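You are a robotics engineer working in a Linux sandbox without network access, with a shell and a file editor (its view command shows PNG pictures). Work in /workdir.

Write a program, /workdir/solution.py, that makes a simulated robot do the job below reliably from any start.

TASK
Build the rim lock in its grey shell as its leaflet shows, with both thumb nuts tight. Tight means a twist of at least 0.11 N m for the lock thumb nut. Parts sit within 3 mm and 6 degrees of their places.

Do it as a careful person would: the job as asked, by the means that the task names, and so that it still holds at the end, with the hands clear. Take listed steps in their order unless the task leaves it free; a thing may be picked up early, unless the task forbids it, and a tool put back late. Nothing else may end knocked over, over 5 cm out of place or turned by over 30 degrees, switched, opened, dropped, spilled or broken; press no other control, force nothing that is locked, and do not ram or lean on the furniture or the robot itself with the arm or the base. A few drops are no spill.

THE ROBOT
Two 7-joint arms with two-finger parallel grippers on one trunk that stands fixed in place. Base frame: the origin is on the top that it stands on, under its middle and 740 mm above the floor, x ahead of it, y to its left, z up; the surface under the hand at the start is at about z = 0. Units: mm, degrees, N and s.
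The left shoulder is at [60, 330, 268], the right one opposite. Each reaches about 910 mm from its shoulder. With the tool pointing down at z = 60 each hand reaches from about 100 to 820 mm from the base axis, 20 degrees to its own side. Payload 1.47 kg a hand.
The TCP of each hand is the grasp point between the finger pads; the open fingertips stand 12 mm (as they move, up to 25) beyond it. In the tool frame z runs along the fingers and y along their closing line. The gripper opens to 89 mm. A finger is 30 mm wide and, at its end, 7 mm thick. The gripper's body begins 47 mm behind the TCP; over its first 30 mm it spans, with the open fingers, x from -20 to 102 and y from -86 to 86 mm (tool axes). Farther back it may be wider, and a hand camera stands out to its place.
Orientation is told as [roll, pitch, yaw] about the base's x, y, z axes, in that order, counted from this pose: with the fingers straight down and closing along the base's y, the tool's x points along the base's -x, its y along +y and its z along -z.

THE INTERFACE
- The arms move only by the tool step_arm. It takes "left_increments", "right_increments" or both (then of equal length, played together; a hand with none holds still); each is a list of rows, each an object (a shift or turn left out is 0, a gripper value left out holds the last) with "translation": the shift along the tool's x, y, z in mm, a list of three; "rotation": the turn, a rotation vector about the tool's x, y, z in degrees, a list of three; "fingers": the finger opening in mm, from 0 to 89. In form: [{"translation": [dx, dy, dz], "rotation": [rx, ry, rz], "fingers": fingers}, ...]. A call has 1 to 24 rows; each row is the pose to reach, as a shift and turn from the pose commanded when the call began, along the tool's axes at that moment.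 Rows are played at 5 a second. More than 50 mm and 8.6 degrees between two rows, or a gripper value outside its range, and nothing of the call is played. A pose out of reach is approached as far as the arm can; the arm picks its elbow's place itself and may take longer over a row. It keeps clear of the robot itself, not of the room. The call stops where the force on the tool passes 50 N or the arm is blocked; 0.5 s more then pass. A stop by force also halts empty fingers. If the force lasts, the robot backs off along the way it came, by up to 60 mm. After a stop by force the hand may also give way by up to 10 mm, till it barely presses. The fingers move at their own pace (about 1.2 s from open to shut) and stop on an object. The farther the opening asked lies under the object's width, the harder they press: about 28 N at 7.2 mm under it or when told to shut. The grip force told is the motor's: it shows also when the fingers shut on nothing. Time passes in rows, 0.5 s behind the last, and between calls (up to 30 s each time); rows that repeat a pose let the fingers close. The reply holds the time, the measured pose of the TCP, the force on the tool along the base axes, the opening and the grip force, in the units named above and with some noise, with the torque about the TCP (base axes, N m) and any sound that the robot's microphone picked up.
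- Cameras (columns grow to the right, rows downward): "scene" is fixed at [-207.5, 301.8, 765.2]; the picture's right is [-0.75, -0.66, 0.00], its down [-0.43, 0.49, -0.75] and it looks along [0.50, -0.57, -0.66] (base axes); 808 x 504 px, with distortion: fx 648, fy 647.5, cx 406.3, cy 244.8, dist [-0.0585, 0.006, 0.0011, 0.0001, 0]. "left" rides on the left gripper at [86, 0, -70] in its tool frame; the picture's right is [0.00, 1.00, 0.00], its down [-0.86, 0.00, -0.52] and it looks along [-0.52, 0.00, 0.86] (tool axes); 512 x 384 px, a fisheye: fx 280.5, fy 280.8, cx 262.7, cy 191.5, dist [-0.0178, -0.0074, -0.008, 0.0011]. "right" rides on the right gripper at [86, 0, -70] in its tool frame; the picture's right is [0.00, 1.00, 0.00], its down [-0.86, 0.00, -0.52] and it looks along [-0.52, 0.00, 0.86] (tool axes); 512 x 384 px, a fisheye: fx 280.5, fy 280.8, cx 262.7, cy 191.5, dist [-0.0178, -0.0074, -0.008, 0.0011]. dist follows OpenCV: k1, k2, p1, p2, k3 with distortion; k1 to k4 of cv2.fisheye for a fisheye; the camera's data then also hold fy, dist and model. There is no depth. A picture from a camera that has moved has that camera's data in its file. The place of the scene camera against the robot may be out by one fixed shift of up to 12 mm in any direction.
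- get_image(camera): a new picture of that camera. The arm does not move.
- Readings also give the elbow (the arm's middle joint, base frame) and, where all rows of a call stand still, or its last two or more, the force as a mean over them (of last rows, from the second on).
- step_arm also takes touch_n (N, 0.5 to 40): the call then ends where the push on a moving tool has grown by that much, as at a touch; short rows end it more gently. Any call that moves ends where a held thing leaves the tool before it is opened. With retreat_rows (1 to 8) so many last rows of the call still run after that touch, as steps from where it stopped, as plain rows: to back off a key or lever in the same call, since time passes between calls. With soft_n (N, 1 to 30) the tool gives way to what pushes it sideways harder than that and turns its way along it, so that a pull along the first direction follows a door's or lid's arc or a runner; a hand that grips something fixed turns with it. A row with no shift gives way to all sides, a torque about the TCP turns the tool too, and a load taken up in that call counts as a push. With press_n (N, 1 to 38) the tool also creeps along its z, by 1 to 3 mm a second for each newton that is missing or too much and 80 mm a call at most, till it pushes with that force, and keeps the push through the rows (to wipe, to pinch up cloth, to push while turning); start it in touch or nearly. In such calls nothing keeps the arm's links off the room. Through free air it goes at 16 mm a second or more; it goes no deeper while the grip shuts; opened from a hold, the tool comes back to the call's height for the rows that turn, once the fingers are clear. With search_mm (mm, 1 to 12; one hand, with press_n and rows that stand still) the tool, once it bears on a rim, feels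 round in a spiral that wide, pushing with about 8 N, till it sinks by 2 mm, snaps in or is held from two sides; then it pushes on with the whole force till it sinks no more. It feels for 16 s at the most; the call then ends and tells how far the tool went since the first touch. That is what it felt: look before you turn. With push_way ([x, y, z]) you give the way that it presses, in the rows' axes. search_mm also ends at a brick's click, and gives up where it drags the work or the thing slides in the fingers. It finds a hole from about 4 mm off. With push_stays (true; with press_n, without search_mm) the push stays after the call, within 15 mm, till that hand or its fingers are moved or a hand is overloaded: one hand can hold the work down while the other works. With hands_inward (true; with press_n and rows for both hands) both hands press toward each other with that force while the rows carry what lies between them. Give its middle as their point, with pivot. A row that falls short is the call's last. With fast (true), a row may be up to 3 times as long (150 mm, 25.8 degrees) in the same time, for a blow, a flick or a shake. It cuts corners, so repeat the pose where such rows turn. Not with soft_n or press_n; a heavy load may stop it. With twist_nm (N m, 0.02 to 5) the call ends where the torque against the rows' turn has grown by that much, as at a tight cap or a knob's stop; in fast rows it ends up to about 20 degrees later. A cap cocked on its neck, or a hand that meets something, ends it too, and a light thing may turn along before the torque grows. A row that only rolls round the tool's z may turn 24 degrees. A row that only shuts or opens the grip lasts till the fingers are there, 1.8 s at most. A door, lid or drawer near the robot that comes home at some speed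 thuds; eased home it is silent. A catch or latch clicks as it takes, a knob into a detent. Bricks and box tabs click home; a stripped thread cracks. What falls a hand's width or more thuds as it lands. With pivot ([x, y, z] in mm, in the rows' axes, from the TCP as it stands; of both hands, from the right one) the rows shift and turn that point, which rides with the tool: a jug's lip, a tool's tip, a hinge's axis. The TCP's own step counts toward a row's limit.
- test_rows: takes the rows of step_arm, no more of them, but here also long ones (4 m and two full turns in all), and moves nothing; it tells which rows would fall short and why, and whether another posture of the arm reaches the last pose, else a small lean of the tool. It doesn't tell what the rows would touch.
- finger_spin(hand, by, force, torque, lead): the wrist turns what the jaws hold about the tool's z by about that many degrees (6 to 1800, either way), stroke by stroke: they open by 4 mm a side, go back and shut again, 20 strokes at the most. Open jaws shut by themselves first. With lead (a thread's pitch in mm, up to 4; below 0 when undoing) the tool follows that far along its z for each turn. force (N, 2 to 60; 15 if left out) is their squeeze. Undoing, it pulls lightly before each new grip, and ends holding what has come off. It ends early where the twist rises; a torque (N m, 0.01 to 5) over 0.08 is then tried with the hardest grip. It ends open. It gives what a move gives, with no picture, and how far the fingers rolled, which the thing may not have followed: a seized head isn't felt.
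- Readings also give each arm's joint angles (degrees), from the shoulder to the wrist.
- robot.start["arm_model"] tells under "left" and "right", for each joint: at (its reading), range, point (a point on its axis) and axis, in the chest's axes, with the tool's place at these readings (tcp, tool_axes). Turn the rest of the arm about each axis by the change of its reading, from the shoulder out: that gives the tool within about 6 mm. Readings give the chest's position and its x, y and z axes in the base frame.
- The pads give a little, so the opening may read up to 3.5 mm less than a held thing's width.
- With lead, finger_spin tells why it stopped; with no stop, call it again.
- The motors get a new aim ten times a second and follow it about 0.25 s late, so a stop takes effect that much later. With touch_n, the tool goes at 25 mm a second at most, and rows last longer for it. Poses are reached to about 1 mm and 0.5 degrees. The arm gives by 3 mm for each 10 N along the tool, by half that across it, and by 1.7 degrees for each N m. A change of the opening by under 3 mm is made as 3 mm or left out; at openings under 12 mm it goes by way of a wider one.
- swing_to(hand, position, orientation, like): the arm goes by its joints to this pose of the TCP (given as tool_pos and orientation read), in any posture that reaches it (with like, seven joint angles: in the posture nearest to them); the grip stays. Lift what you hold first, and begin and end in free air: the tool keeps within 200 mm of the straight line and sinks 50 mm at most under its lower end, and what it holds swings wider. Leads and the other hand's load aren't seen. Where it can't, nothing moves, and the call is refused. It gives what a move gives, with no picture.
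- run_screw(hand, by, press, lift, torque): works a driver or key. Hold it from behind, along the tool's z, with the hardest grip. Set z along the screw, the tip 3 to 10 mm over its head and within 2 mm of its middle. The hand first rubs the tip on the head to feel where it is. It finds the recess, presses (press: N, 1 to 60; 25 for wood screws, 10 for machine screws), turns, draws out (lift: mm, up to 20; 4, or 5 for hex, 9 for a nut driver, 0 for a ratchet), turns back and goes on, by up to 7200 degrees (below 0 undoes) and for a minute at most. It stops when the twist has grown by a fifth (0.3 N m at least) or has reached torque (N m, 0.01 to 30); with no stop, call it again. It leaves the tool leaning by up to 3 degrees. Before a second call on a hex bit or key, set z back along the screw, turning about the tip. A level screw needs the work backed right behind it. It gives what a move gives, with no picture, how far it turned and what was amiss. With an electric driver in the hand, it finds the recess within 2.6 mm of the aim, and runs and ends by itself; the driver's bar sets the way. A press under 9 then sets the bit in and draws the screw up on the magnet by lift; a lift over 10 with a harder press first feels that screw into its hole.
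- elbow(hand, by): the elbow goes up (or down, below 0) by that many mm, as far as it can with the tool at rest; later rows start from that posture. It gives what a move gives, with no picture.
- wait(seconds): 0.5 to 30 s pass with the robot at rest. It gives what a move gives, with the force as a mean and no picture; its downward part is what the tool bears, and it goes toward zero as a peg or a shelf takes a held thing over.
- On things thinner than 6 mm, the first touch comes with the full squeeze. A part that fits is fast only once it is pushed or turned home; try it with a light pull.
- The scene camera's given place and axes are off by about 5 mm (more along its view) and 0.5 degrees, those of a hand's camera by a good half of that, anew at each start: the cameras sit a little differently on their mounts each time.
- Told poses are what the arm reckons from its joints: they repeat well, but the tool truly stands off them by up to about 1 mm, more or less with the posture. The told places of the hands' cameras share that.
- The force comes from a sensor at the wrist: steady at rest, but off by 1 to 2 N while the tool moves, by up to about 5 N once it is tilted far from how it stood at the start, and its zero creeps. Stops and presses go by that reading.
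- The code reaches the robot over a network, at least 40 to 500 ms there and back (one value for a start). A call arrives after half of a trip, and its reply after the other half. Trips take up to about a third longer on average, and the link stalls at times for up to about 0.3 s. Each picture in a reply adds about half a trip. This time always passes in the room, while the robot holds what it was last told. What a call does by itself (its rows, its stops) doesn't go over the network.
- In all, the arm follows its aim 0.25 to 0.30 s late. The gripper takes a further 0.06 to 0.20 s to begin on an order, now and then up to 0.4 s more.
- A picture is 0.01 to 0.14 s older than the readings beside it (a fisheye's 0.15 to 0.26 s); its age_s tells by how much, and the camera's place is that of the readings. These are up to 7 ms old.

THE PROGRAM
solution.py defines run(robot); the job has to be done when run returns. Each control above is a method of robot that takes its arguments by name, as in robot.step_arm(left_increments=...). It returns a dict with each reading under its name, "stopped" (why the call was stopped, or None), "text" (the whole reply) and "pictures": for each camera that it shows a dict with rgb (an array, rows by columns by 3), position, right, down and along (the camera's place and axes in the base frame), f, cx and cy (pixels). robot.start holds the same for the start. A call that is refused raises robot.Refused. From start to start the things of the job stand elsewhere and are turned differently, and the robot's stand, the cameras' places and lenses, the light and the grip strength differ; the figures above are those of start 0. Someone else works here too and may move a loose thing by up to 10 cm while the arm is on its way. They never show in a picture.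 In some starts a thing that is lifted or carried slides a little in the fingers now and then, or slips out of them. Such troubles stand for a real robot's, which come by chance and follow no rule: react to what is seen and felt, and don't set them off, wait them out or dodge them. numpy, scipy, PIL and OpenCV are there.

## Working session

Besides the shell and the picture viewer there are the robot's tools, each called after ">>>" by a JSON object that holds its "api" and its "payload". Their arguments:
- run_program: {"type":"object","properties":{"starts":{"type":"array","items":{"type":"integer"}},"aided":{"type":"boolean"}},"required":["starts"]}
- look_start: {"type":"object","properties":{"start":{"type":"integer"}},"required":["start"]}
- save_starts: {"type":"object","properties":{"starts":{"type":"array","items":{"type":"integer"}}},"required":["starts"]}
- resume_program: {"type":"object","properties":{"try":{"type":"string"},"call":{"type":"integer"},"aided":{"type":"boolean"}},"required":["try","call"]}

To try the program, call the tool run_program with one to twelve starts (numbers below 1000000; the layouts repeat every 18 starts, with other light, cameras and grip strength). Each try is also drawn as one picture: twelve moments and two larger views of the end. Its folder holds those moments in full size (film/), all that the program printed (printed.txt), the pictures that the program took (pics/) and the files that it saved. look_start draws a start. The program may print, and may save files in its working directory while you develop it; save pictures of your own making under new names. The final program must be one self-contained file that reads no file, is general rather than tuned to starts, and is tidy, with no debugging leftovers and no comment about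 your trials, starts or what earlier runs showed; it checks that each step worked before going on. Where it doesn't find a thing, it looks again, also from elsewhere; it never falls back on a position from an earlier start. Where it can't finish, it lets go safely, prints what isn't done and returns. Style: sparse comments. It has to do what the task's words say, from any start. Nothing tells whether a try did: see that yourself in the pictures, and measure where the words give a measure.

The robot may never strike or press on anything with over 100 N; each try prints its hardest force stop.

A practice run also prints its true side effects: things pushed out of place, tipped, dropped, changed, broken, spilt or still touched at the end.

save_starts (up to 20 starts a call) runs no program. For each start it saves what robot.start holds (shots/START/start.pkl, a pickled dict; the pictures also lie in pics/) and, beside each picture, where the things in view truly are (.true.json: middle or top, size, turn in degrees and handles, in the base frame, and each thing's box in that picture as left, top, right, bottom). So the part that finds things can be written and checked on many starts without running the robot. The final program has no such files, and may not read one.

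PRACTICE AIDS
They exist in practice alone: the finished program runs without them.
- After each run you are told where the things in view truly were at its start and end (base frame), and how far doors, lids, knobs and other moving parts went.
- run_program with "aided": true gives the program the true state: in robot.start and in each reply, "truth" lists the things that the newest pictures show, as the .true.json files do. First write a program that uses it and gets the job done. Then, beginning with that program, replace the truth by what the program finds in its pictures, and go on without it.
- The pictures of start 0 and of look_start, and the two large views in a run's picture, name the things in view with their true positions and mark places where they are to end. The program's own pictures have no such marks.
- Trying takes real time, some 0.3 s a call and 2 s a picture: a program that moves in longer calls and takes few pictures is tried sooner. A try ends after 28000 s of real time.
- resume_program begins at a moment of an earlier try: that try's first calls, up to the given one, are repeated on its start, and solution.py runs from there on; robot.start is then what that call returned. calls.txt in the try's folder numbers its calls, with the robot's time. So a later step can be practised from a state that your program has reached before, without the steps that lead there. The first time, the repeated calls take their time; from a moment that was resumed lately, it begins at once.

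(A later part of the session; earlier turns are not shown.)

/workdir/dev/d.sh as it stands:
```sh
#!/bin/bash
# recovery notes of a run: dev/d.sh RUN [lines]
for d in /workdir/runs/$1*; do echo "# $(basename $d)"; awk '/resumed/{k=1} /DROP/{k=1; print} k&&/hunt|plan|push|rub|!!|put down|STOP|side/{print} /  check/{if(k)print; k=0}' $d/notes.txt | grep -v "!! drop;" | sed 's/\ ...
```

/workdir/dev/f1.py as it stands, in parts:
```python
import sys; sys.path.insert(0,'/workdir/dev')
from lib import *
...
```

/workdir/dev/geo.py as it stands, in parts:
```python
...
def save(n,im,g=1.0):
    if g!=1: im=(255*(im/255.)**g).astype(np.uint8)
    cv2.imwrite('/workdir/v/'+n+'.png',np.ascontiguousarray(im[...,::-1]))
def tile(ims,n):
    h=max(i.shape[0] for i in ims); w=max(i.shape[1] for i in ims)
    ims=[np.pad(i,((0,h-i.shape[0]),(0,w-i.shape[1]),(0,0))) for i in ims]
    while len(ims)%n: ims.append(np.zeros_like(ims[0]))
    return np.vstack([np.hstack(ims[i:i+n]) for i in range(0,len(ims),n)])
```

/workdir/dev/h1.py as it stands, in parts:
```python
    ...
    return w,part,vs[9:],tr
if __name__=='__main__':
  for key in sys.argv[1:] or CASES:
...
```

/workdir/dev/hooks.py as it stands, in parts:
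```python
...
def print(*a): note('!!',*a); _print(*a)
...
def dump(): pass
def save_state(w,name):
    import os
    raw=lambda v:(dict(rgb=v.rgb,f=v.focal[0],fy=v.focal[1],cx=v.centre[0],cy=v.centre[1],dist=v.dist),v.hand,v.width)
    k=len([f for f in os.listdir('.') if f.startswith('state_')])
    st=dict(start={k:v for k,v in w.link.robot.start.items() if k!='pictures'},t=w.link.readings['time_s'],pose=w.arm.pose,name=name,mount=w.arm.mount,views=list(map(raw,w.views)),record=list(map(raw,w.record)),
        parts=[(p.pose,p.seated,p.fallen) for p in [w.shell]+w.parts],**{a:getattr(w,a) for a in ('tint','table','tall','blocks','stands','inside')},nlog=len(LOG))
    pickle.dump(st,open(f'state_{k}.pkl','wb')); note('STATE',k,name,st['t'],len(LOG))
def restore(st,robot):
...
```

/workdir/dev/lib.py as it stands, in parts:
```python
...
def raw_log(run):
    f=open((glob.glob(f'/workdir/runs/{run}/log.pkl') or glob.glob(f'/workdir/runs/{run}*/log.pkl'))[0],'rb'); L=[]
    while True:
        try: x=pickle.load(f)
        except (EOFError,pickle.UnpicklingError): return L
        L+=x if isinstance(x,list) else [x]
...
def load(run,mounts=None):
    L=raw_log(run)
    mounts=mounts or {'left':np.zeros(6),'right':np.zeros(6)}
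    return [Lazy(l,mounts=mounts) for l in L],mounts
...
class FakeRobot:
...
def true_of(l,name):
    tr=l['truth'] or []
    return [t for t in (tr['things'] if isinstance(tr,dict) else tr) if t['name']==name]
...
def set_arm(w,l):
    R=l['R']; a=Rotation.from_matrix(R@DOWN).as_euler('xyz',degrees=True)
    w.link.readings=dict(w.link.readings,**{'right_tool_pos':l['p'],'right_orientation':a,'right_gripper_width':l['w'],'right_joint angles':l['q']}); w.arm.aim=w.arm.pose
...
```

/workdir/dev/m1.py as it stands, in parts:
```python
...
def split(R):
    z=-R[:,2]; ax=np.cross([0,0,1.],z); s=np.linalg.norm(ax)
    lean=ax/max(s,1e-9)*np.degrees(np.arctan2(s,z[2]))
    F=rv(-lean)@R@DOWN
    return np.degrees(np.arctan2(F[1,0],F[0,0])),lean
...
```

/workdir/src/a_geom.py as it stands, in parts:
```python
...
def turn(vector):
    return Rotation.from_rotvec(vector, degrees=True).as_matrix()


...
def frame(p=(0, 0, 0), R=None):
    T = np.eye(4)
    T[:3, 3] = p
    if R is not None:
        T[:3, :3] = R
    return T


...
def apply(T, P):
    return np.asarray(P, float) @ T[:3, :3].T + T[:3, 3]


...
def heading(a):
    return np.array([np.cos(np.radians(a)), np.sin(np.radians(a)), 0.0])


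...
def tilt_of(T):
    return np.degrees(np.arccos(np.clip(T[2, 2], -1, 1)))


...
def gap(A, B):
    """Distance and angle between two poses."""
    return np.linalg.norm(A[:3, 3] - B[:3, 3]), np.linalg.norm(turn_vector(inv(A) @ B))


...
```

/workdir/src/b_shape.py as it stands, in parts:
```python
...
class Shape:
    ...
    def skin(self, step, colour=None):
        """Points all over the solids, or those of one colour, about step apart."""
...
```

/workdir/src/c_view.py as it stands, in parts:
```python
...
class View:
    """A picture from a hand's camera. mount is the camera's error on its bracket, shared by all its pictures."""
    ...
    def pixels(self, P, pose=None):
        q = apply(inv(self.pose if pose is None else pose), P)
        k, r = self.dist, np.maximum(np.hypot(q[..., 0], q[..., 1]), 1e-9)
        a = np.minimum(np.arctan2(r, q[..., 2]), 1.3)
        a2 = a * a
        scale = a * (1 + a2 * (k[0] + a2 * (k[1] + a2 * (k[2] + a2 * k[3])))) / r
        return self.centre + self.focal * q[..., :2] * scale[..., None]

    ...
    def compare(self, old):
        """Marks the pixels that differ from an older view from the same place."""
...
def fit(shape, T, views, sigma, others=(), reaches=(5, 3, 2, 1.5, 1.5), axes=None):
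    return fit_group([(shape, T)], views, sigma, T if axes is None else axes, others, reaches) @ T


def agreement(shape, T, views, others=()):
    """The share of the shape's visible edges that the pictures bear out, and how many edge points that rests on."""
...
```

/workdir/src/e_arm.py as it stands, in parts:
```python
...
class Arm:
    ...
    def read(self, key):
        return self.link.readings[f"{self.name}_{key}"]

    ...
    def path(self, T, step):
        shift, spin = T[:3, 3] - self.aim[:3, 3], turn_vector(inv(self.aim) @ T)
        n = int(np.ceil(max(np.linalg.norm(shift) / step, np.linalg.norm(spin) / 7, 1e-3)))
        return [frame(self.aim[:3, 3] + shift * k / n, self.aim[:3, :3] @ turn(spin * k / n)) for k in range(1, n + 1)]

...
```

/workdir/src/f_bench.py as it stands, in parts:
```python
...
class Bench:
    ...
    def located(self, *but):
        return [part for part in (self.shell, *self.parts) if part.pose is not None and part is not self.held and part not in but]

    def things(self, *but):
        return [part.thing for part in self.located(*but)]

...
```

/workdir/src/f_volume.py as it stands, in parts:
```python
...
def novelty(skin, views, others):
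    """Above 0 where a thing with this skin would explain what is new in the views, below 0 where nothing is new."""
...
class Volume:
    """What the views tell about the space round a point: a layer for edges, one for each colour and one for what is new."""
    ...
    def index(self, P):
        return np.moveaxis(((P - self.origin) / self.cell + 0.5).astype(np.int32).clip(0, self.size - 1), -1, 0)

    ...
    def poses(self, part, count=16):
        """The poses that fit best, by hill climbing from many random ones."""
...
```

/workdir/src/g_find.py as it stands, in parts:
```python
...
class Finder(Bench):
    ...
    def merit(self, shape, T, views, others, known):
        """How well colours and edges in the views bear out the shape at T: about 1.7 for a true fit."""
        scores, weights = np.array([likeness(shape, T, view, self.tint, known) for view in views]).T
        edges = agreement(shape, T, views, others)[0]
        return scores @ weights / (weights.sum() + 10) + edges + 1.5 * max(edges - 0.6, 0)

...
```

```bash
cd /workdir; dev/d.sh 025 24
```

```text
# 025_start0

DROP brass lever | 
hunt 60 (306 -245 33) -89 96 (((308 -245 30) -90 32)) | side 0 0.02 | 
hunt 86 (311 -245 37) -89 69 (((308 -245 30) -90 32)) | side 0 0.06 | plan (90 0 0) 0 cost 40 span 24 op 29 seat True | !! the brass lever is no longer where it was | 
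hunt 87 (311 -244 36) -88 69 (((308 -245 30) -90 32)) | side 0 0.02 | plan (90 0 0) 0 cost 41 span 24 op 29 seat True | !! the brass lever is no longer where it was | 
hunt 86 (311 -244 35) 93 66 (((308 -245 30) -90 32)) | side 0 0.01 | plan (0 0 0) 0 cost 52 span 66 op 71 | !! the brass lever is no longer where it was | 
hunt 86 (311 -244 37) -89 67 (((308 -245 30) -90 32)) | side 0 0.05 | plan (0 -22 0) 22 cost 60 span 66 op 71 | !! the brass lever is no longer where it was | 
hunt 85 (311 -245 38) -89 68 (((308 -245 30) -90 32)) | side 0 0.15 | plan (90 -22 0) 22 cost 62 span 24 op 29 | !! the brass lever is no longer where it was | 
hunt 83 (311 -244 38) -89 67 (((308 -245 30) -90 32)) | side 0 0.04 | plan (90 -22 0) 22 cost 62 span 24 op 29 | !! the brass lever is no longer where it was | 
hunt 84 (313 -244 38) 90 77 (((308 -245 30) -90 32)) | side 0 0.03 | plan (90 22 0) 22 cost 63 span 24 op 29 | !! the brass lever is no longer where it was | 
hunt 86 (310 -245 34) -89 75 (((308 -245 30) -90 32)) | side 0 0.05 | plan (90 22 0) 22 cost 63 span 24 op 29 | !! the brass lever is no longer where it was | 
hunt 85 (311 -245 37) -89 69 (((308 -245 30) -90 32)) | side 0 0.01 | plan (90 0 -28) 0 cost 68 span 42 op 47 | !! MET the brass lever | 
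hunt 85 (311 -244 38) -89 68 (((308 -245 30) -90 32)) | side 0 0.17 | plan (90 0 28) 0 cost 67 span 42 op 47 | !! the brass lever is no longer where it was | 
hunt 83 (311 -244 36) 90 70 (((308 -245 30) -90 32)) | side 0 0.11 | plan (90 42 0) 42 cost 68 span 24 op 29 | !! the brass lever is no longer where it was | 
hunt 84 (311 -245 37) 90 69 (((308 -245 30) -90 32)) | side 0 0.03 | plan (90 42 0) 42 cost 68 span 24 op 29 | !! the brass lever is no longer where it was | 
hunt 82 (308 -244 34) -91 94 (((308 -245 30) -90 32)) | side 0 0.36 | plan (0 0 -15) 0 cost 68 span 76 op 81 | !! the brass lever is no longer where it was | 
hunt 85 (311 -245 37) -89 69 (((308 -245 30) -90 32)) | side 0 0.01 | plan (90 0 28) 0 cost 70 span 42 op 47 | !! the brass lever is no longer where it was | 
hunt 86 (311 -244 36) -88 70 (((308 -245 30) -90 32)) | side 0 0.05 | plan (90 0 -28) 0 cost 70 span 42 op 47 | !! the brass lever is no longer where it was | 
hunt 84 (311 -244 38) -89 68 (((308 -245 30) -90 32)) | side 0 0.00 | plan (0 0 15) 0 cost 71 span 76 op 81 | !! the brass lever is no longer where it was | 
hunt 87 (310 -244 34) -89 75 (((308 -245 30) -90 32)) | side 0 0.05 | plan (0 0 0) 0 cost 53 span 66 op 71 | !! the brass lever is no longer where it was | 
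hunt 85 (311 -245 36) 90 67 (((308 -245 30) -90 32)) | side 0 0.59 | plan (90 0 0) 0 cost 72 span 24 op 29 seat True | !! the brass lever is no longer where it was | 
hunt 84 (311 -244 37) -88 70 (((308 -245 30) -90 32)) | side 0 0.01 | plan (90 0 0) 0 cost 72 span 24 op 29 seat True | !! the brass lever is no longer where it was | !! Trouble('the brass lever is not in its place') | !! Not in place: brass lever, black lever, copper lever, latch bolt, latch spring, follower, co | 
# 025_start12

DROP brass lever | 
hunt 181 (315 -241 33) -106 40 (((316 -241 34) -106 40)) | side 40 5.80 | plan pinch 2 cost 28 span 66 op 69 | put down (48 -644) 5 3.85 | 
hunt 224 (47 -643 1) -130 0 (((48 -644 2) -130 0)) | side 0 10.31 | plan (90 0 0) 0 cost 3 span 24 op 34 seat True | check brass lever (0 0 0) 1 (0 685) [#61 true [321.0, -243.0, 27.0] yaw -88.0 tilt 0 | est [ 32 | 
DROP black lever | 
hunt 192 (305 -238 36) -90 139 (((306 -239 37) -90 141)) | side 139 6.13 | plan pinch 15 cost 54 span 66 op 76 | push 9 (-60 -74 17) (0 0 -1) 50 (12 -0 0) True | rub 2.65 | pushed (7 1 -1) (-1 15 1) | 
hunt 169 (307 -244 39) -89 146 (((308 -244 39) -89 148)) | side 146 6.17 | plan pinch 6 cost 42 span 66 op 76 | put down (46 -644) 102 -0.64 | 
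hunt 188 (63 -650 0) 111 0 (((64 -651 2) 111 180)) | side 180 4.11 | plan pinch 30 cost 42 span 24 op 34 | put down (46 -643) 87 0.22 | 
hunt 219 (18 -627 0) -17 0 (((19 -627 2) -18 0)) | side 0 4.62 | plan (90 0 0) 0 cost 3 span 24 op 34 seat True | check black lever (0 0 0) 1 (0 600) [#98 true [322.0, -243.0, 30.0] yaw -90.0 tilt 0 | est [ 32 | 
DROP copper lever | 
hunt 210 (307 -247 30) -90 37 (((308 -248 31) -90 38)) | side 37 1.83 | plan pinch 0 cost 20 span 66 op 69 | !! MET the copper lever | 
hunt 210 (307 -247 30) -90 37 (((307 -247 31) -90 38)) | side 37 1.23 | plan pinch 30 cost 38 span 66 op 69 | put down (48 -644) 32 0.22 | 
hunt 217 (48 -644 1) -129 0 (((49 -645 2) -130 0)) | side 0 3.94 | plan (90 0 0) 0 cost 3 span 24 op 34 seat True | check copper lever (0 0 0) 2 (0 682) [#130 true [322.0, -243.0, 33.0] yaw -89.0 tilt 0 | est [  | 
# 025_start14

DROP brass lever | 
hunt 158 (307 -343 29) -89 32 (((308 -344 30) -90 32)) | side 32 5.76 | plan pinch 27 cost 46 span 5 op 8 | push 11 (-55 -73 13) (-0 -0 -0) 50 (8 0 0) True | pushed (9 -0 0) (-0 1 2) | 
hunt 159 (307 -344 30) -90 32 (((308 -345 30) -90 32)) | side 32 5.90 | plan pinch 27 cost 46 span 5 op 8 | put down (-5 -698) 15 4.58 | 
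hunt 217 (-3 -698 1) -99 0 (((-4 -699 2) -100 0)) | side 0 11.36 | plan (90 0 0) 0 cost 2 span 24 op 34 seat True | check brass lever (0 0 0) 1 (0 683) [#66 true [321.0, -343.0, 27.0] yaw -88.0 tilt 0 | est [ 32 | 
DROP black lever | 
hunt 74 (300 -339 33) 89 60 (((308 -345 30) -90 31)) | side 0 0.01 | 
hunt 120 (310 -337 41) 91 57 (((308 -345 30) -90 31)) | side 57 0.72 | plan pinch 1 cost 18 span 66 op 76 | !! the black lever is not between the fingers | 
hunt 109 (310 -338 43) 91 58 (((308 -344 30) -90 32)) | side 0 0.05 | 
hunt 101 (317 -343 49) 90 83 (((308 -344 30) -90 32)) | side 83 0.47 | plan pinch 0 cost 17 span 66 op 76 | put down (317 -716) 18 0.89 | 
hunt 7 (318 -716 10) 130 18 (((308 -344 30) -90 32)) | 
hunt 91 (302 -340 41) 91 74 (((308 -344 30) -90 32)) | side 0 0.02 | 
hunt 85 (318 -349 48) -88 95 (((308 -344 30) -90 32)) | 
hunt 1 (749 47 6) -89 43 (((308 -344 30) -90 32)) | 
hunt -6427 (857 28 84) -148 22 (((308 -344 30) -90 32)) | 
hunt 56 (229 270 12) 96 22 (((308 -344 30) -90 32)) | 
hunt -391 (336 218 39) 121 82 (((308 -344 30) -90 32)) | 
hunt 7 (317 -715 9) -50 18 (((308 -344 30) -90 32)) | 
hunt 63 (300 -345 33) 89 60 (((308 -344 30) -90 32)) | side 0 0.00 | 
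hunt 75 (313 -341 47) -91 73 (((308 -344 30) -90 32)) | side 0 0.02 | plan (90 0 0) 0 cost 40 span 24 op 29 seat True | !! the black lever is no longer where it was | 
hunt 102 (317 -343 49) 89 83 (((308 -344 30) -90 32)) | side 83 0.58 | 
hunt 72 (317 -343 47) 89 89 (((308 -344 30) -90 32)) | side 0 0.06 | plan (90 0 0) 0 cost 37 span 24 op 29 seat True | !! the black lever is no longer where it was | 
hunt 45 (308 -351 48) 14 64 (((308 -344 30) -90 32)) | side 0 0.03 | plan (90 0 0) 0 cost 40 span 24 op 29 seat True | !! the black lever is no longer where it was | 
hunt 86 (318 -342 46) -90 99 (((308 -344 30) -90 32)) | 

# 025_start4

DROP brass lever | 
hunt 197 (319 -243 26) -87 0 (((321 -243 27) -87 0)) | side 0 9.62 | check brass lever (0 0 1) 1 (0 602) [#52 true [321.0, -243.0, 27.0] yaw -87.0 tilt 0 | est [ 32 | 
DROP black lever | 
hunt 100 (301 -237 38) -90 75 (((308 -240 30) -90 32)) | side 0 0.07 | 
hunt 111 (307 -247 37) -89 46 (((308 -240 30) -90 32)) | side 0 0.49 | plan (90 0 0) 0 cost 39 span 24 op 29 seat True | !! the black lever is no longer where it was | 
hunt 83 (299 -247 36) 89 87 (((308 -240 30) -90 32)) | side 0 0.12 | plan (90 0 0) 0 cost 41 span 24 op 29 seat True | !! the black lever is no longer where it was | 
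hunt 83 (299 -246 34) 89 97 (((308 -240 30) -90 32)) | side 0 0.15 | plan (0 0 0) 0 cost 52 span 66 op 71 | !! the black lever is no longer where it was | 
hunt 107 (307 -247 37) -90 48 (((308 -240 30) -90 32)) | side 0 0.05 | plan (0 -22 0) 22 cost 59 span 66 op 71 | !! the black lever is no longer where it was | 
hunt 85 (299 -247 35) -90 92 (((308 -240 30) -90 32)) | side 0 0.02 | plan (90 0 0) 0 cost 41 span 24 op 29 seat True | !! the black lever is no longer where it was | 
hunt 150 (307 -239 29) -90 32 (((308 -240 30) -90 32)) | side 32 2.32 | 
hunt 143 (307 -239 29) -90 32 (((308 -240 30) -90 32)) | side 32 2.31 | plan pinch 27 cost 48 span 3 op 6 | push 15 (-10 -70 13) (0 0 -1) 50 (12 -0 0) False | rub -2.86 | pushed (11 -0 -3) (-1 1 2) | 
hunt 138 (307 -240 29) -90 29 (((308 -240 30) -90 32)) | side 29 2.24 | push 8 (-9 -70 12) (0 0 -1) 50 (8 8 0) True | pushed (9 10 0) (-1 1 2) | 
hunt 141 (306 -240 30) -90 6 (((308 -240 30) -90 32)) | side 6 3.55 | plan (90 -12 0) 13 cost 22 span 24 op 29 | !! MET the black lever | 
hunt 136 (306 -239 33) 89 4 (((308 -240 30) -90 32)) | side 4 0.67 | plan (90 -12 0) 12 cost 22 span 24 op 29 | !! the black lever is not between the fingers | 
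hunt 141 (307 -239 29) -90 32 (((308 -240 30) -90 32)) | side 32 1.85 | plan pinch 27 cost 48 span 3 op 6 | push 27 (-13 -37 15) (0 0 -1) 0 (12 -0 0) False | rub -0.65 | pushed (11 1 -0) (-0 1 3) | 
hunt 142 (306 -240 30) -90 26 (((308 -240 30) -90 32)) | side 26 2.41 | plan pinch 33 cost 69 span 4 op 7 | !! the black lever is not between the fingers | 
hunt 137 (306 -239 33) 89 4 (((308 -240 30) -90 32)) | side 175 1.50 | push 24 (-59 -75 10) (0 0 -1) 50 (12 0 0) True | rub 9.17 | pushed (12 -0 1) (0 -0 -0) | 
hunt 139 (306 -239 31) -90 7 (((308 -240 30) -90 32)) | side 7 2.44 | push 14 (-40 -38 23) (-0 -0 -0) 50 (-0 18 0) False | rub 1.96 | pushed (0 18 0) (-0 -0 2) | 
hunt 141 (306 -239 30) -90 9 (((308 -240 30) -90 32)) | side 9 3.48 | push 14 (-10 -71 12) (0 0 -1) 50 (8 8 0) False | rub -2.32 | pushed (8 8 -4) (-1 1 2) | 
hunt 139 (306 -239 29) -90 27 (((308 -240 30) -90 32)) | side 0 0.04 | 
hunt 108 (307 -248 36) -90 45 (((308 -240 30) -90 32)) | side 0 0.13 | plan (90 0 0) 0 cost 39 span 24 op 29 seat True | !! the black lever is no longer where it was | 
hunt 84 (299 -246 34) 89 91 (((308 -240 30) -90 32)) | side 0 0.10 | plan (90 0 0) 0 cost 40 span 24 op 29 seat True | !! the black lever is no longer where it was | 
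hunt 146 (307 -240 29) -90 31 (((308 -240 30) -90 32)) | side 31 2.36 | 

# 025_start7

DROP black lever | 
hunt 158 (259 -354 42) -77 4 (((260 -355 43) -77 4)) | side 4 7.14 | plan (90 0 0) 4 cost 5 span 24 op 34 seat True | check black lever (0 0 0) 0 (0 608) [#77 true [272.0, -343.0, 30.0] yaw -90.0 tilt 0 | est [ 27 | 
DROP copper lever | 
hunt 174 (256 -349 31) -89 39 (((257 -350 31) -90 141)) | side 140 2.81 | plan pinch 0 cost 32 span 66 op 71 | put down (172 -734) 69 0.23 | 
hunt 211 (168 -738 1) -60 0 (((169 -739 2) -61 0)) | side 0 3.87 | plan (90 0 0) 0 cost 2 span 24 op 34 seat True | check copper lever (0 0 0) 1 (0 682) [#102 true [271.0, -343.0, 33.0] yaw -89.0 tilt 0 | est [  | 
```

```bash
cd /workdir; cat > dev/h3.py <<'E'
import sys; sys.path.insert(0,'/workdir/dev')
from lib import *
import lib; from h1 import TN
exec(open('/workdir/dev/hooks.py').read().split('def save_state')[1].join(['def save_state','']))
def scene(key):
    """key: RUN:state[:first view] -> worker, part, views, truth"""
    run,k,*first=key.split(':'); f=f'/tmp/scene_{key}.pkl'; st=pickle.load(open(f'/workdir/runs/{run}/state_{k}.pkl','rb'))
    if not os.path.exists(f): n=int(first[0]) if first else st['nlog']; pickle.dump(raw_log(run)[n:n+6],open(f,'wb'))
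    L=pickle.load(open(f,'rb')); w=restore(st,FakeRobot(0)); part=w.named[st['name']]; set_arm(w,L[-1]); w.clears_body=lambda *a:True
    vs=[View(l['pic'],w.arm.mount,frame(l['p'],l['R']),l['w']) for l in L]
    for v,o in itertools.product(vs,w.record):
        if gap(v.hand,o.hand)[0]<4: v.compare(o)
    tr=min((t for l in L for t in true_of(l,TN[part.name])),key=lambda t:np.linalg.norm(t['centre']-part.middle))
    return w,part,vs,tr
def true_pose(w,part,vs,tr):
    c=[frame(tr['centre'],turn([0,0,tr['yaw']])@turn(heading(a)*tr['tilt']))@frame(-part.centre) for a in range(0,360,45)]; o=w.things(part)
    c=[fit(part.shape,T,vs,(1,1,1,4,4,2),o,(3,2,1.5),T@frame(part.centre)) for T in c]
    return max(c,key=lambda T:agreement(part.shape,T,vs,o)[0])
import os
if __name__=='__main__':
  IM=[]
  for key in sys.argv[1:]:
    w,part,vs,tr=scene(key); T=true_pose(w,part,vs,tr); pt=part.middle; near=[o for o in w.located(part) if np.linalg.norm(o.middle-pt)<280]; others=[o.thing for o in near]
    V=Volume(part,vs,w.tint,pt,w.table,near); P=V.poses(part)
    probes=[part.shape.points]+[part.shape.skin(3.,c) for c in V.wanted]+[part.skin]
    for name,X in [('true',T)]+list(enumerate(P[:3])):
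        print(key,name,apply(inv(w.shell.pose),apply(X,part.centre)).round(),round(tilt_of(X)),np.array([l[*V.index(apply(X,p))].mean() for l,p in zip(V.layers,probes)]),'merit %.2f nov %.2f'%(w.merit(part.shape,X,vs,others,()),novelty(apply(X,part.skin),vs,others)))
    for v in vs:
        c=v.pixels(apply(T,part.centre)).astype(int).clip(70,None); box=np.s_[c[1]-70:c[1]+70,c[0]-70:c[0]+70]
        im=(255*(v.rgb/255.)**0.6); 
        if v.news is not None: im[...,2]=np.maximum(im[...,2],v.news*255)
        IM.append(cv2.resize(im[box].astype(np.uint8),(280,280),interpolation=cv2.INTER_CUBIC))
  save('a',tile(IM,6))
E
python -u dev/h3.py 025_start0:0 025_start4:1 025_start14:1; grep -A2 "^!! drop" runs/025_start0/notes.txt
```

```text
025_start0:0 true [ -5. -42.   8.] 31 [0.32 0.31 0.71] merit 1.42 nov 0.22
025_start0:0 0 [ -5. -47.   7.] 77 [0.38 0.5  0.76] merit 0.71 nov 0.00
025_start0:0 1 [ -5. -46.   7.] 73 [0.38 0.5  0.77] merit 0.73 nov 0.01
025_start0:0 2 [ -7. -47.   7.] 94 [0.37 0.5  0.77] merit 0.65 nov -0.01
025_start4:1 true [-10. -42.   8.] 32 [0.25 0.07 0.75] merit 1.04 nov 0.27
025_start4:1 0 [-14. -47.   8.] 97 [0.34 0.1  0.71] merit 0.63 nov 0.01
025_start4:1 1 [-10. -47.   8.] 96 [0.35 0.1  0.71] merit 0.60 nov 0.01
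025_start4:1 2 [-11. -47.   8.] 81 [0.35 0.1  0.71] merit 0.63 nov 0.02
025_start14:1 true [ -5. -42.   7.] 31 [0.25 0.07 0.73] merit 1.15 nov 0.25
025_start14:1 0 [ -4. -46.   7.] 81 [0.36 0.1  0.71] merit 0.47 nov -0.02
025_start14:1 1 [ -6. -47.   8.] 101 [0.37 0.1  0.7 ] merit 0.50 nov -0.01
025_start14:1 2 [ -9. -46.   9.] 93 [0.36 0.1  0.69] merit 0.47 nov -0.02
!! drop; trying again
  recognise ((1.39 413.12 -318.27 0.24) (1.36 412.80 -180.60 0.24))
  hunt 60 (306.62 -245.02 33.02) -89.36 96.57 (((308.00 -245.00 30.00) -90.00 32))
```

View /workdir/v/a.png

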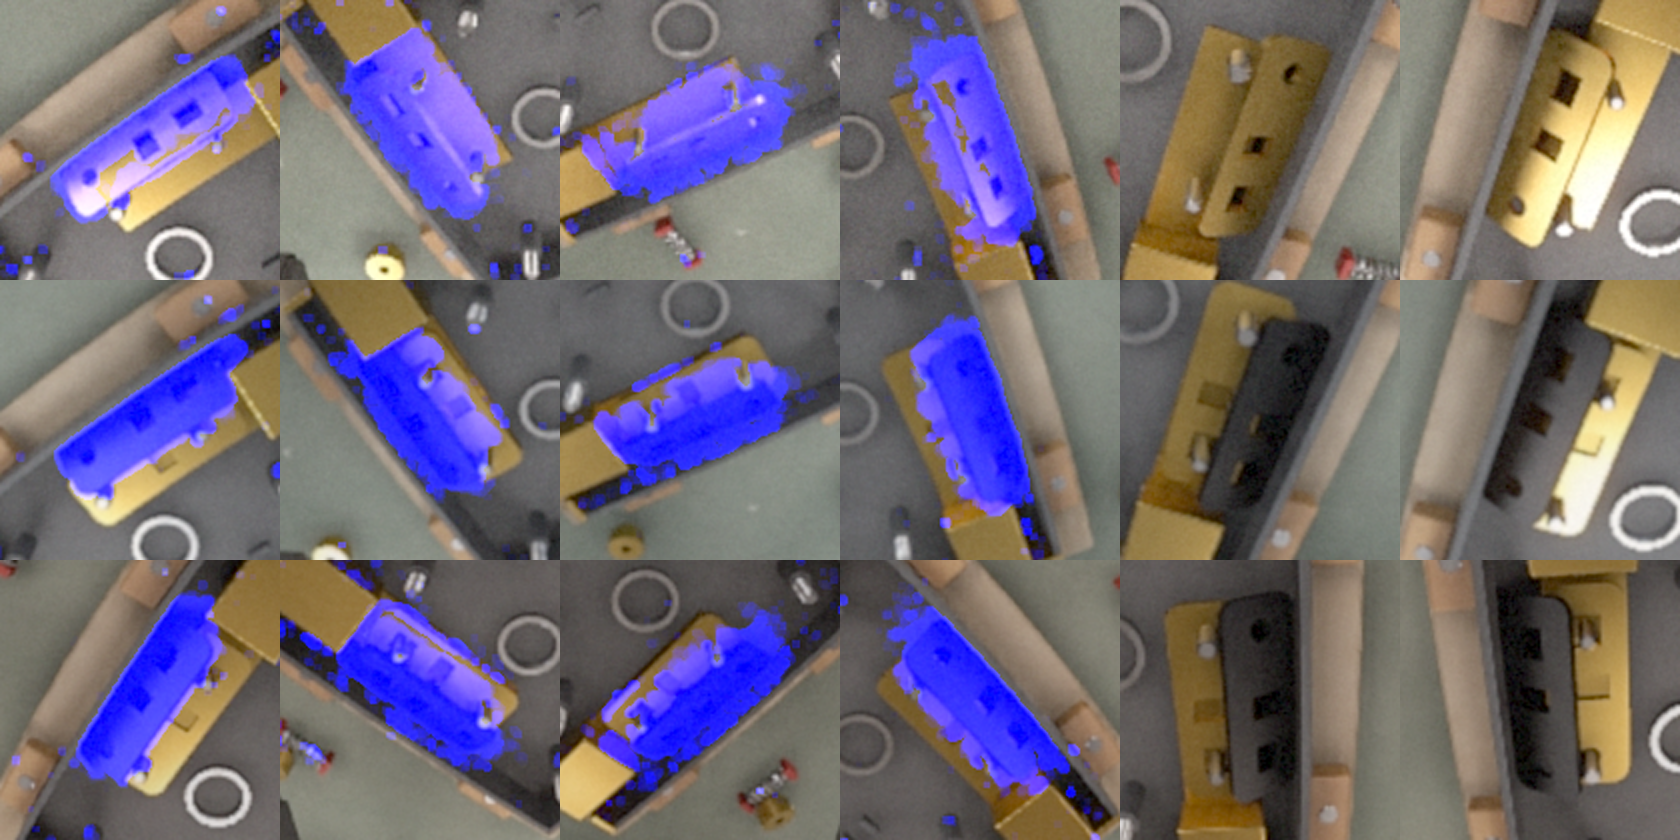

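```bash
cd /workdir && wc -l src/*.py dev/*.py && cat build.sh && ls
```

```text
   101 src/a_geom.py
   137 src/b_shape.py
   226 src/c_view.py
   135 src/d_colour.py
    93 src/d_parts.py
   107 src/d_table.py
   150 src/e_arm.py
   161 src/f_bench.py
    91 src/f_volume.py
   252 src/g_find.py
   253 src/h_plan.py
   391 src/i_work.py
    50 dev/base0.py
     3 dev/ed.py
    17 dev/f1.py
    11 dev/f2.py
    16 dev/f3.py
    11 dev/f4.py
    17 dev/g1.py
    24 dev/g2.py
    16 dev/g3.py
    20 dev/g4.py
    35 dev/geo.py
    32 dev/h1.py
    16 dev/h2.py
    33 dev/h3.py
    12 dev/h4.py
    51 dev/hooks.py
   101 dev/lib.py
    76 dev/m1.py
    10 dev/o1.py
    16 dev/o2.py
    15 dev/o3.py
    14 dev/o4.py
    12 dev/s1.py
    10 dev/s2.py
     8 dev/s3.py
     8 dev/s4.py
    15 dev/t1.py
    27 dev/t2.py
     8 dev/t3.py
    19 dev/t4.py
    12 dev/t5.py
    29 dev/tri.py
    11 dev/u1.py
    35 dev/u2.py
    21 dev/u3.py
    28 dev/u4.py
    17 dev/u5.py
    32 dev/u6.py
    12 dev/u7.py
     5 dev/u8.py
     7 dev/u9.py
    34 dev/x1.py
    18 dev/x2.py
    15 dev/x3.py
    36 dev/y1.py
    17 dev/y2.py
    14 dev/y3.py
    19 dev/y4.py
     9 dev/y6.py
  3171 total
#!/bin/bash
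# ./build.sh [dev files...]  -> dev build;  ./build.sh final -> tidy build
cd /workdir
if [ "$1" = final ]; then cat src/*.py | grep -v '# DEBUG$' > solution.py; else cat src/*.py dev/hooks.py "$@" > solution.py; fi
python -m pyflakes solution.py 2>/dev/null | head; python -c "compile(open('solution.py').read(),'s','exec')"; wc -l solution.py
bak
build.sh
dev
pics
runs
shots
solution.py
src
start0
v
```

```bash
cd /workdir && cat src/a_geom.py src/b_shape.py
```

```text
"""Builds the rim lock: finds each part with the hand cameras, fits a shape to it and sets it in by sight and touch."""
import functools
import itertools

import cv2
import numpy as np
from numpy.linalg import inv
from scipy import ndimage, spatial
from scipy.spatial.transform import Rotation

UP = np.array([0.0, 0.0, 1.0])
DOWN = np.diag([-1.0, 1.0, -1.0])


class Trouble(Exception):
    """A step did not work."""


class NoWay(Trouble):
    """The arm can't get there."""


class Missing(Trouble):
    """A part is nowhere to be seen."""


# ---------------------------------------------------------------- poses

def turn(vector):
    return Rotation.from_rotvec(vector, degrees=True).as_matrix()


def turn_vector(R):
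    return Rotation.from_matrix(R[:3, :3]).as_rotvec(degrees=True)


def frame(p=(0, 0, 0), R=None):
    T = np.eye(4)
    T[:3, 3] = p
    if R is not None:
        T[:3, :3] = R
    return T


def flat(x, y, z=0.0, yaw=0.0):
    return frame((x, y, z), turn([0, 0, yaw]))


def twist(v):
    return frame(v[:3], turn(v[3:]))


def untwist(T):
    return np.r_[T[:3, 3], turn_vector(T)]


def apply(T, P):
    return np.asarray(P, float) @ T[:3, :3].T + T[:3, 3]


def moved(T, shift):
    return frame(T[:3, 3] + shift, T[:3, :3])


def raised(T, dz):
    return moved(T, UP * dz)


def wrap(a):
    return (a + 180) % 360 - 180


def bearing(v):
    return np.degrees(np.arctan2(v[1], v[0]))


def heading(a):
    return np.array([np.cos(np.radians(a)), np.sin(np.radians(a)), 0.0])


def yaw_of(T):
    return bearing(T[:3, 0])


def tilt_of(T):
    return np.degrees(np.arccos(np.clip(T[2, 2], -1, 1)))


def tool(yaw, pitch=0.0, roll=0.0):
    return Rotation.from_euler("xyz", [roll, pitch, yaw], degrees=True).as_matrix() @ DOWN


def gap(A, B):
    """Distance and angle between two poses."""
    return np.linalg.norm(A[:3, 3] - B[:3, 3]), np.linalg.norm(turn_vector(inv(A) @ B))


def unit(v):
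    return v / np.maximum(np.linalg.norm(v, axis=-1, keepdims=True), 1e-9)


# ---------------------------------------------------------------- shapes

def rect(x0, x1, y0, y1):
    return [(x0, y0), (x1, y0), (x1, y1), (x0, y1)]


def circle(x, y, r, n=24):
    return [(x + r * np.cos(a), y + r * np.sin(a)) for a in np.arange(n) * 2 * np.pi / n]


def rounded(x0, x1, y0, y1, r):
    corners = [(x0 + r, y0 + r), (x1 - r, y0 + r), (x1 - r, y1 - r), (x0 + r, y1 - r)]
    return [(x + r * np.cos(a), y + r * np.sin(a)) for k, (x, y) in enumerate(corners)
            for a in np.radians(180 + 90 * k + np.linspace(0, 90, 5))]


class Shape:
    """A rigid thing made of convex solids, with sample points along the edges that a camera can see."""

    def __init__(self, colour=None, step=2.0):
        self.colour, self.step = colour, step
        self.solids, self.corners, self.paints, self.patches, self.tubes = [], [], [], [], []
        self.points, self.tangents, self.from_above = np.zeros((0, 3)), np.zeros((0, 3)), None

    def count(self, length):
        return max(1, int(round(length / self.step)))

    def line(self, a, b):
        a, b = np.array(a, float), np.array(b, float)
        n = self.count(np.linalg.norm(b - a))
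        self.points = np.vstack([self.points, a + np.outer((np.arange(n) + 0.5) / n, b - a)])
        self.tangents = np.vstack([self.tangents, np.tile(unit(b - a), (n, 1))])
        return self

    def outline(self, poly, z):
        for a, b in zip(poly, poly[1:] + poly[:1]):
            self.line((*a, z), (*b, z))
        return self

    def ring(self, x, y, r, z):
        n = max(12, self.count(2 * np.pi * r))
        return self.outline(circle(x, y, r / np.cos(np.pi / n), n), z)

    def underside(self):
        """The edges that are added from now on count only in views from below."""
        self.from_above = len(self.points)
        return self

    def painted(self, colour):
        self.colour = colour
        return self

    def patch(self, poly, z, colour):
        self.patches.append((np.c_[poly, np.full(len(poly), z)], colour))
        return self

    def solid(self, poly, z0, z1):
        p = np.array(poly, float)
        side = unit(np.roll(p, -1, 0) - p)
        normals = np.vstack([np.c_[side[:, 1], -side[:, 0], np.zeros(len(p))], UP, -UP])
        self.solids.append((normals, np.r_[np.sum(normals[:-2, :2] * p, 1), z1, -z0]))
        self.corners.append(np.vstack([np.c_[p, np.full(len(p), z)] for z in (z0, z1)]))
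        self.paints.append(self.colour)
        self.patches.append((self.corners[-1], self.colour))
        return self

    def prism(self, poly, z0, z1, foot=True):
        self.solid(poly, z0, z1).outline(poly, z1)
        if foot:
            self.outline(poly, z0)
        if len(poly) < 7 and z1 - z0 > 5:
            for p in poly:
                self.line((*p, z0), (*p, z1))
        return self

    def box(self, x0, x1, y0, y1, z0, z1, foot=True):
        return self.prism(rect(x0, x1, y0, y1), z0, z1, foot)

    def tube(self, x, y, r, z0, z1, r1=None, ends=(True, True)):
        r1 = r if r1 is None else r1
        self.tubes.append((x, y, r, z0, r1, z1, self.count(z1 - z0)))
        for k in range(1 if r1 == r else 3):
            a, b = (0, 1) if r1 == r else (k / 3, (k + 1) / 3)
            self.solid(circle(x, y, min(r + (r1 - r) * a, r + (r1 - r) * b), 12), z0 + (z1 - z0) * a, z0 + (z1 - z0) * b)
        for show, radius, z in zip(ends, (r, r1), (z0, z1)):
            if show:
                self.ring(x, y, radius, z)
        return self

    def edges(self, eye):
        """Edge points and their tangents, with the outlines of round pieces as seen from eye."""
        count = self.from_above if eye[2] > 0 else None
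        points, tangents = [self.points[:count]], [self.tangents[:count]]
        for x, y, r0, z0, r1, z1, n in self.tubes:
            d = np.hypot(eye[0] - x, eye[1] - y)
            c = (r0 + (r1 - r0) * (eye[2] - z0) / (z1 - z0)) / max(d, 1e-6)
            if abs(c) < 0.97:
                for side in (1, -1):
                    u = heading(bearing(eye - (x, y, 0)) + side * np.degrees(np.arccos(c)))
                    a, b = (x, y, z0) + u * r0, (x, y, z1) + u * r1
                    points.append(a + np.outer((np.arange(n) + 0.5) / n, b - a))
                    tangents.append(np.tile(unit(b - a), (n, 1)))
        return np.vstack(points), np.vstack(tangents)

    def hides(self, P, eye, margin=-0.12):
        """Which of the points P are behind or inside this shape, seen from eye (all in its own frame)."""
        hidden = np.zeros(len(P), bool)
        for normals, offsets in self.solids:
            room = offsets + margin - P @ normals.T
            rate = (eye - P) @ normals.T
            rate[np.abs(rate) < 1e-9] = 1e-9
            t = room / rate
            hidden |= np.where(rate < 0, t, 0).max(1).clip(0) < np.where(rate > 0, t, 1).min(1).clip(None, 1)
        return hidden

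    def depth(self, P):
        """Roughly the distance of the points from the shape; below 0 inside."""
        return np.min([(P @ normals.T - offsets).max(1) for normals, offsets in self.solids], 0)

    def skin(self, step, colour=None):
        """Points all over the solids, or those of one colour, about step apart."""
        points = []
        for corners in itertools.compress(self.corners, [colour in (None, painted) for painted in self.paints]):
            poly, z0, z1 = corners[:len(corners) // 2, :2], corners[0, 2], corners[-1, 2]
            rim = np.vstack([np.linspace(a, b, int(np.linalg.norm(b - a) / step) + 1, endpoint=False)
                             for a, b in zip(poly, np.roll(poly, -1, 0))])
            points += [np.c_[rim, np.full(len(rim), z)] for z in np.linspace(z0, z1, int((z1 - z0) / step) + 2)]
            inner = np.mgrid[tuple(slice(low + step / 2, high, step) for low, high in zip(poly.min(0), poly.max(0)))].reshape(2, -1).T
            inner = inner[[cv2.pointPolygonTest(poly.astype(np.float32), tuple(p), False) > 0 for p in inner]]
            points += [np.c_[inner, np.full(len(inner), z)] for z in (z0, z1)]
        return np.vstack(points)

    @property
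    def vertices(self):
        return np.vstack(self.corners)
```

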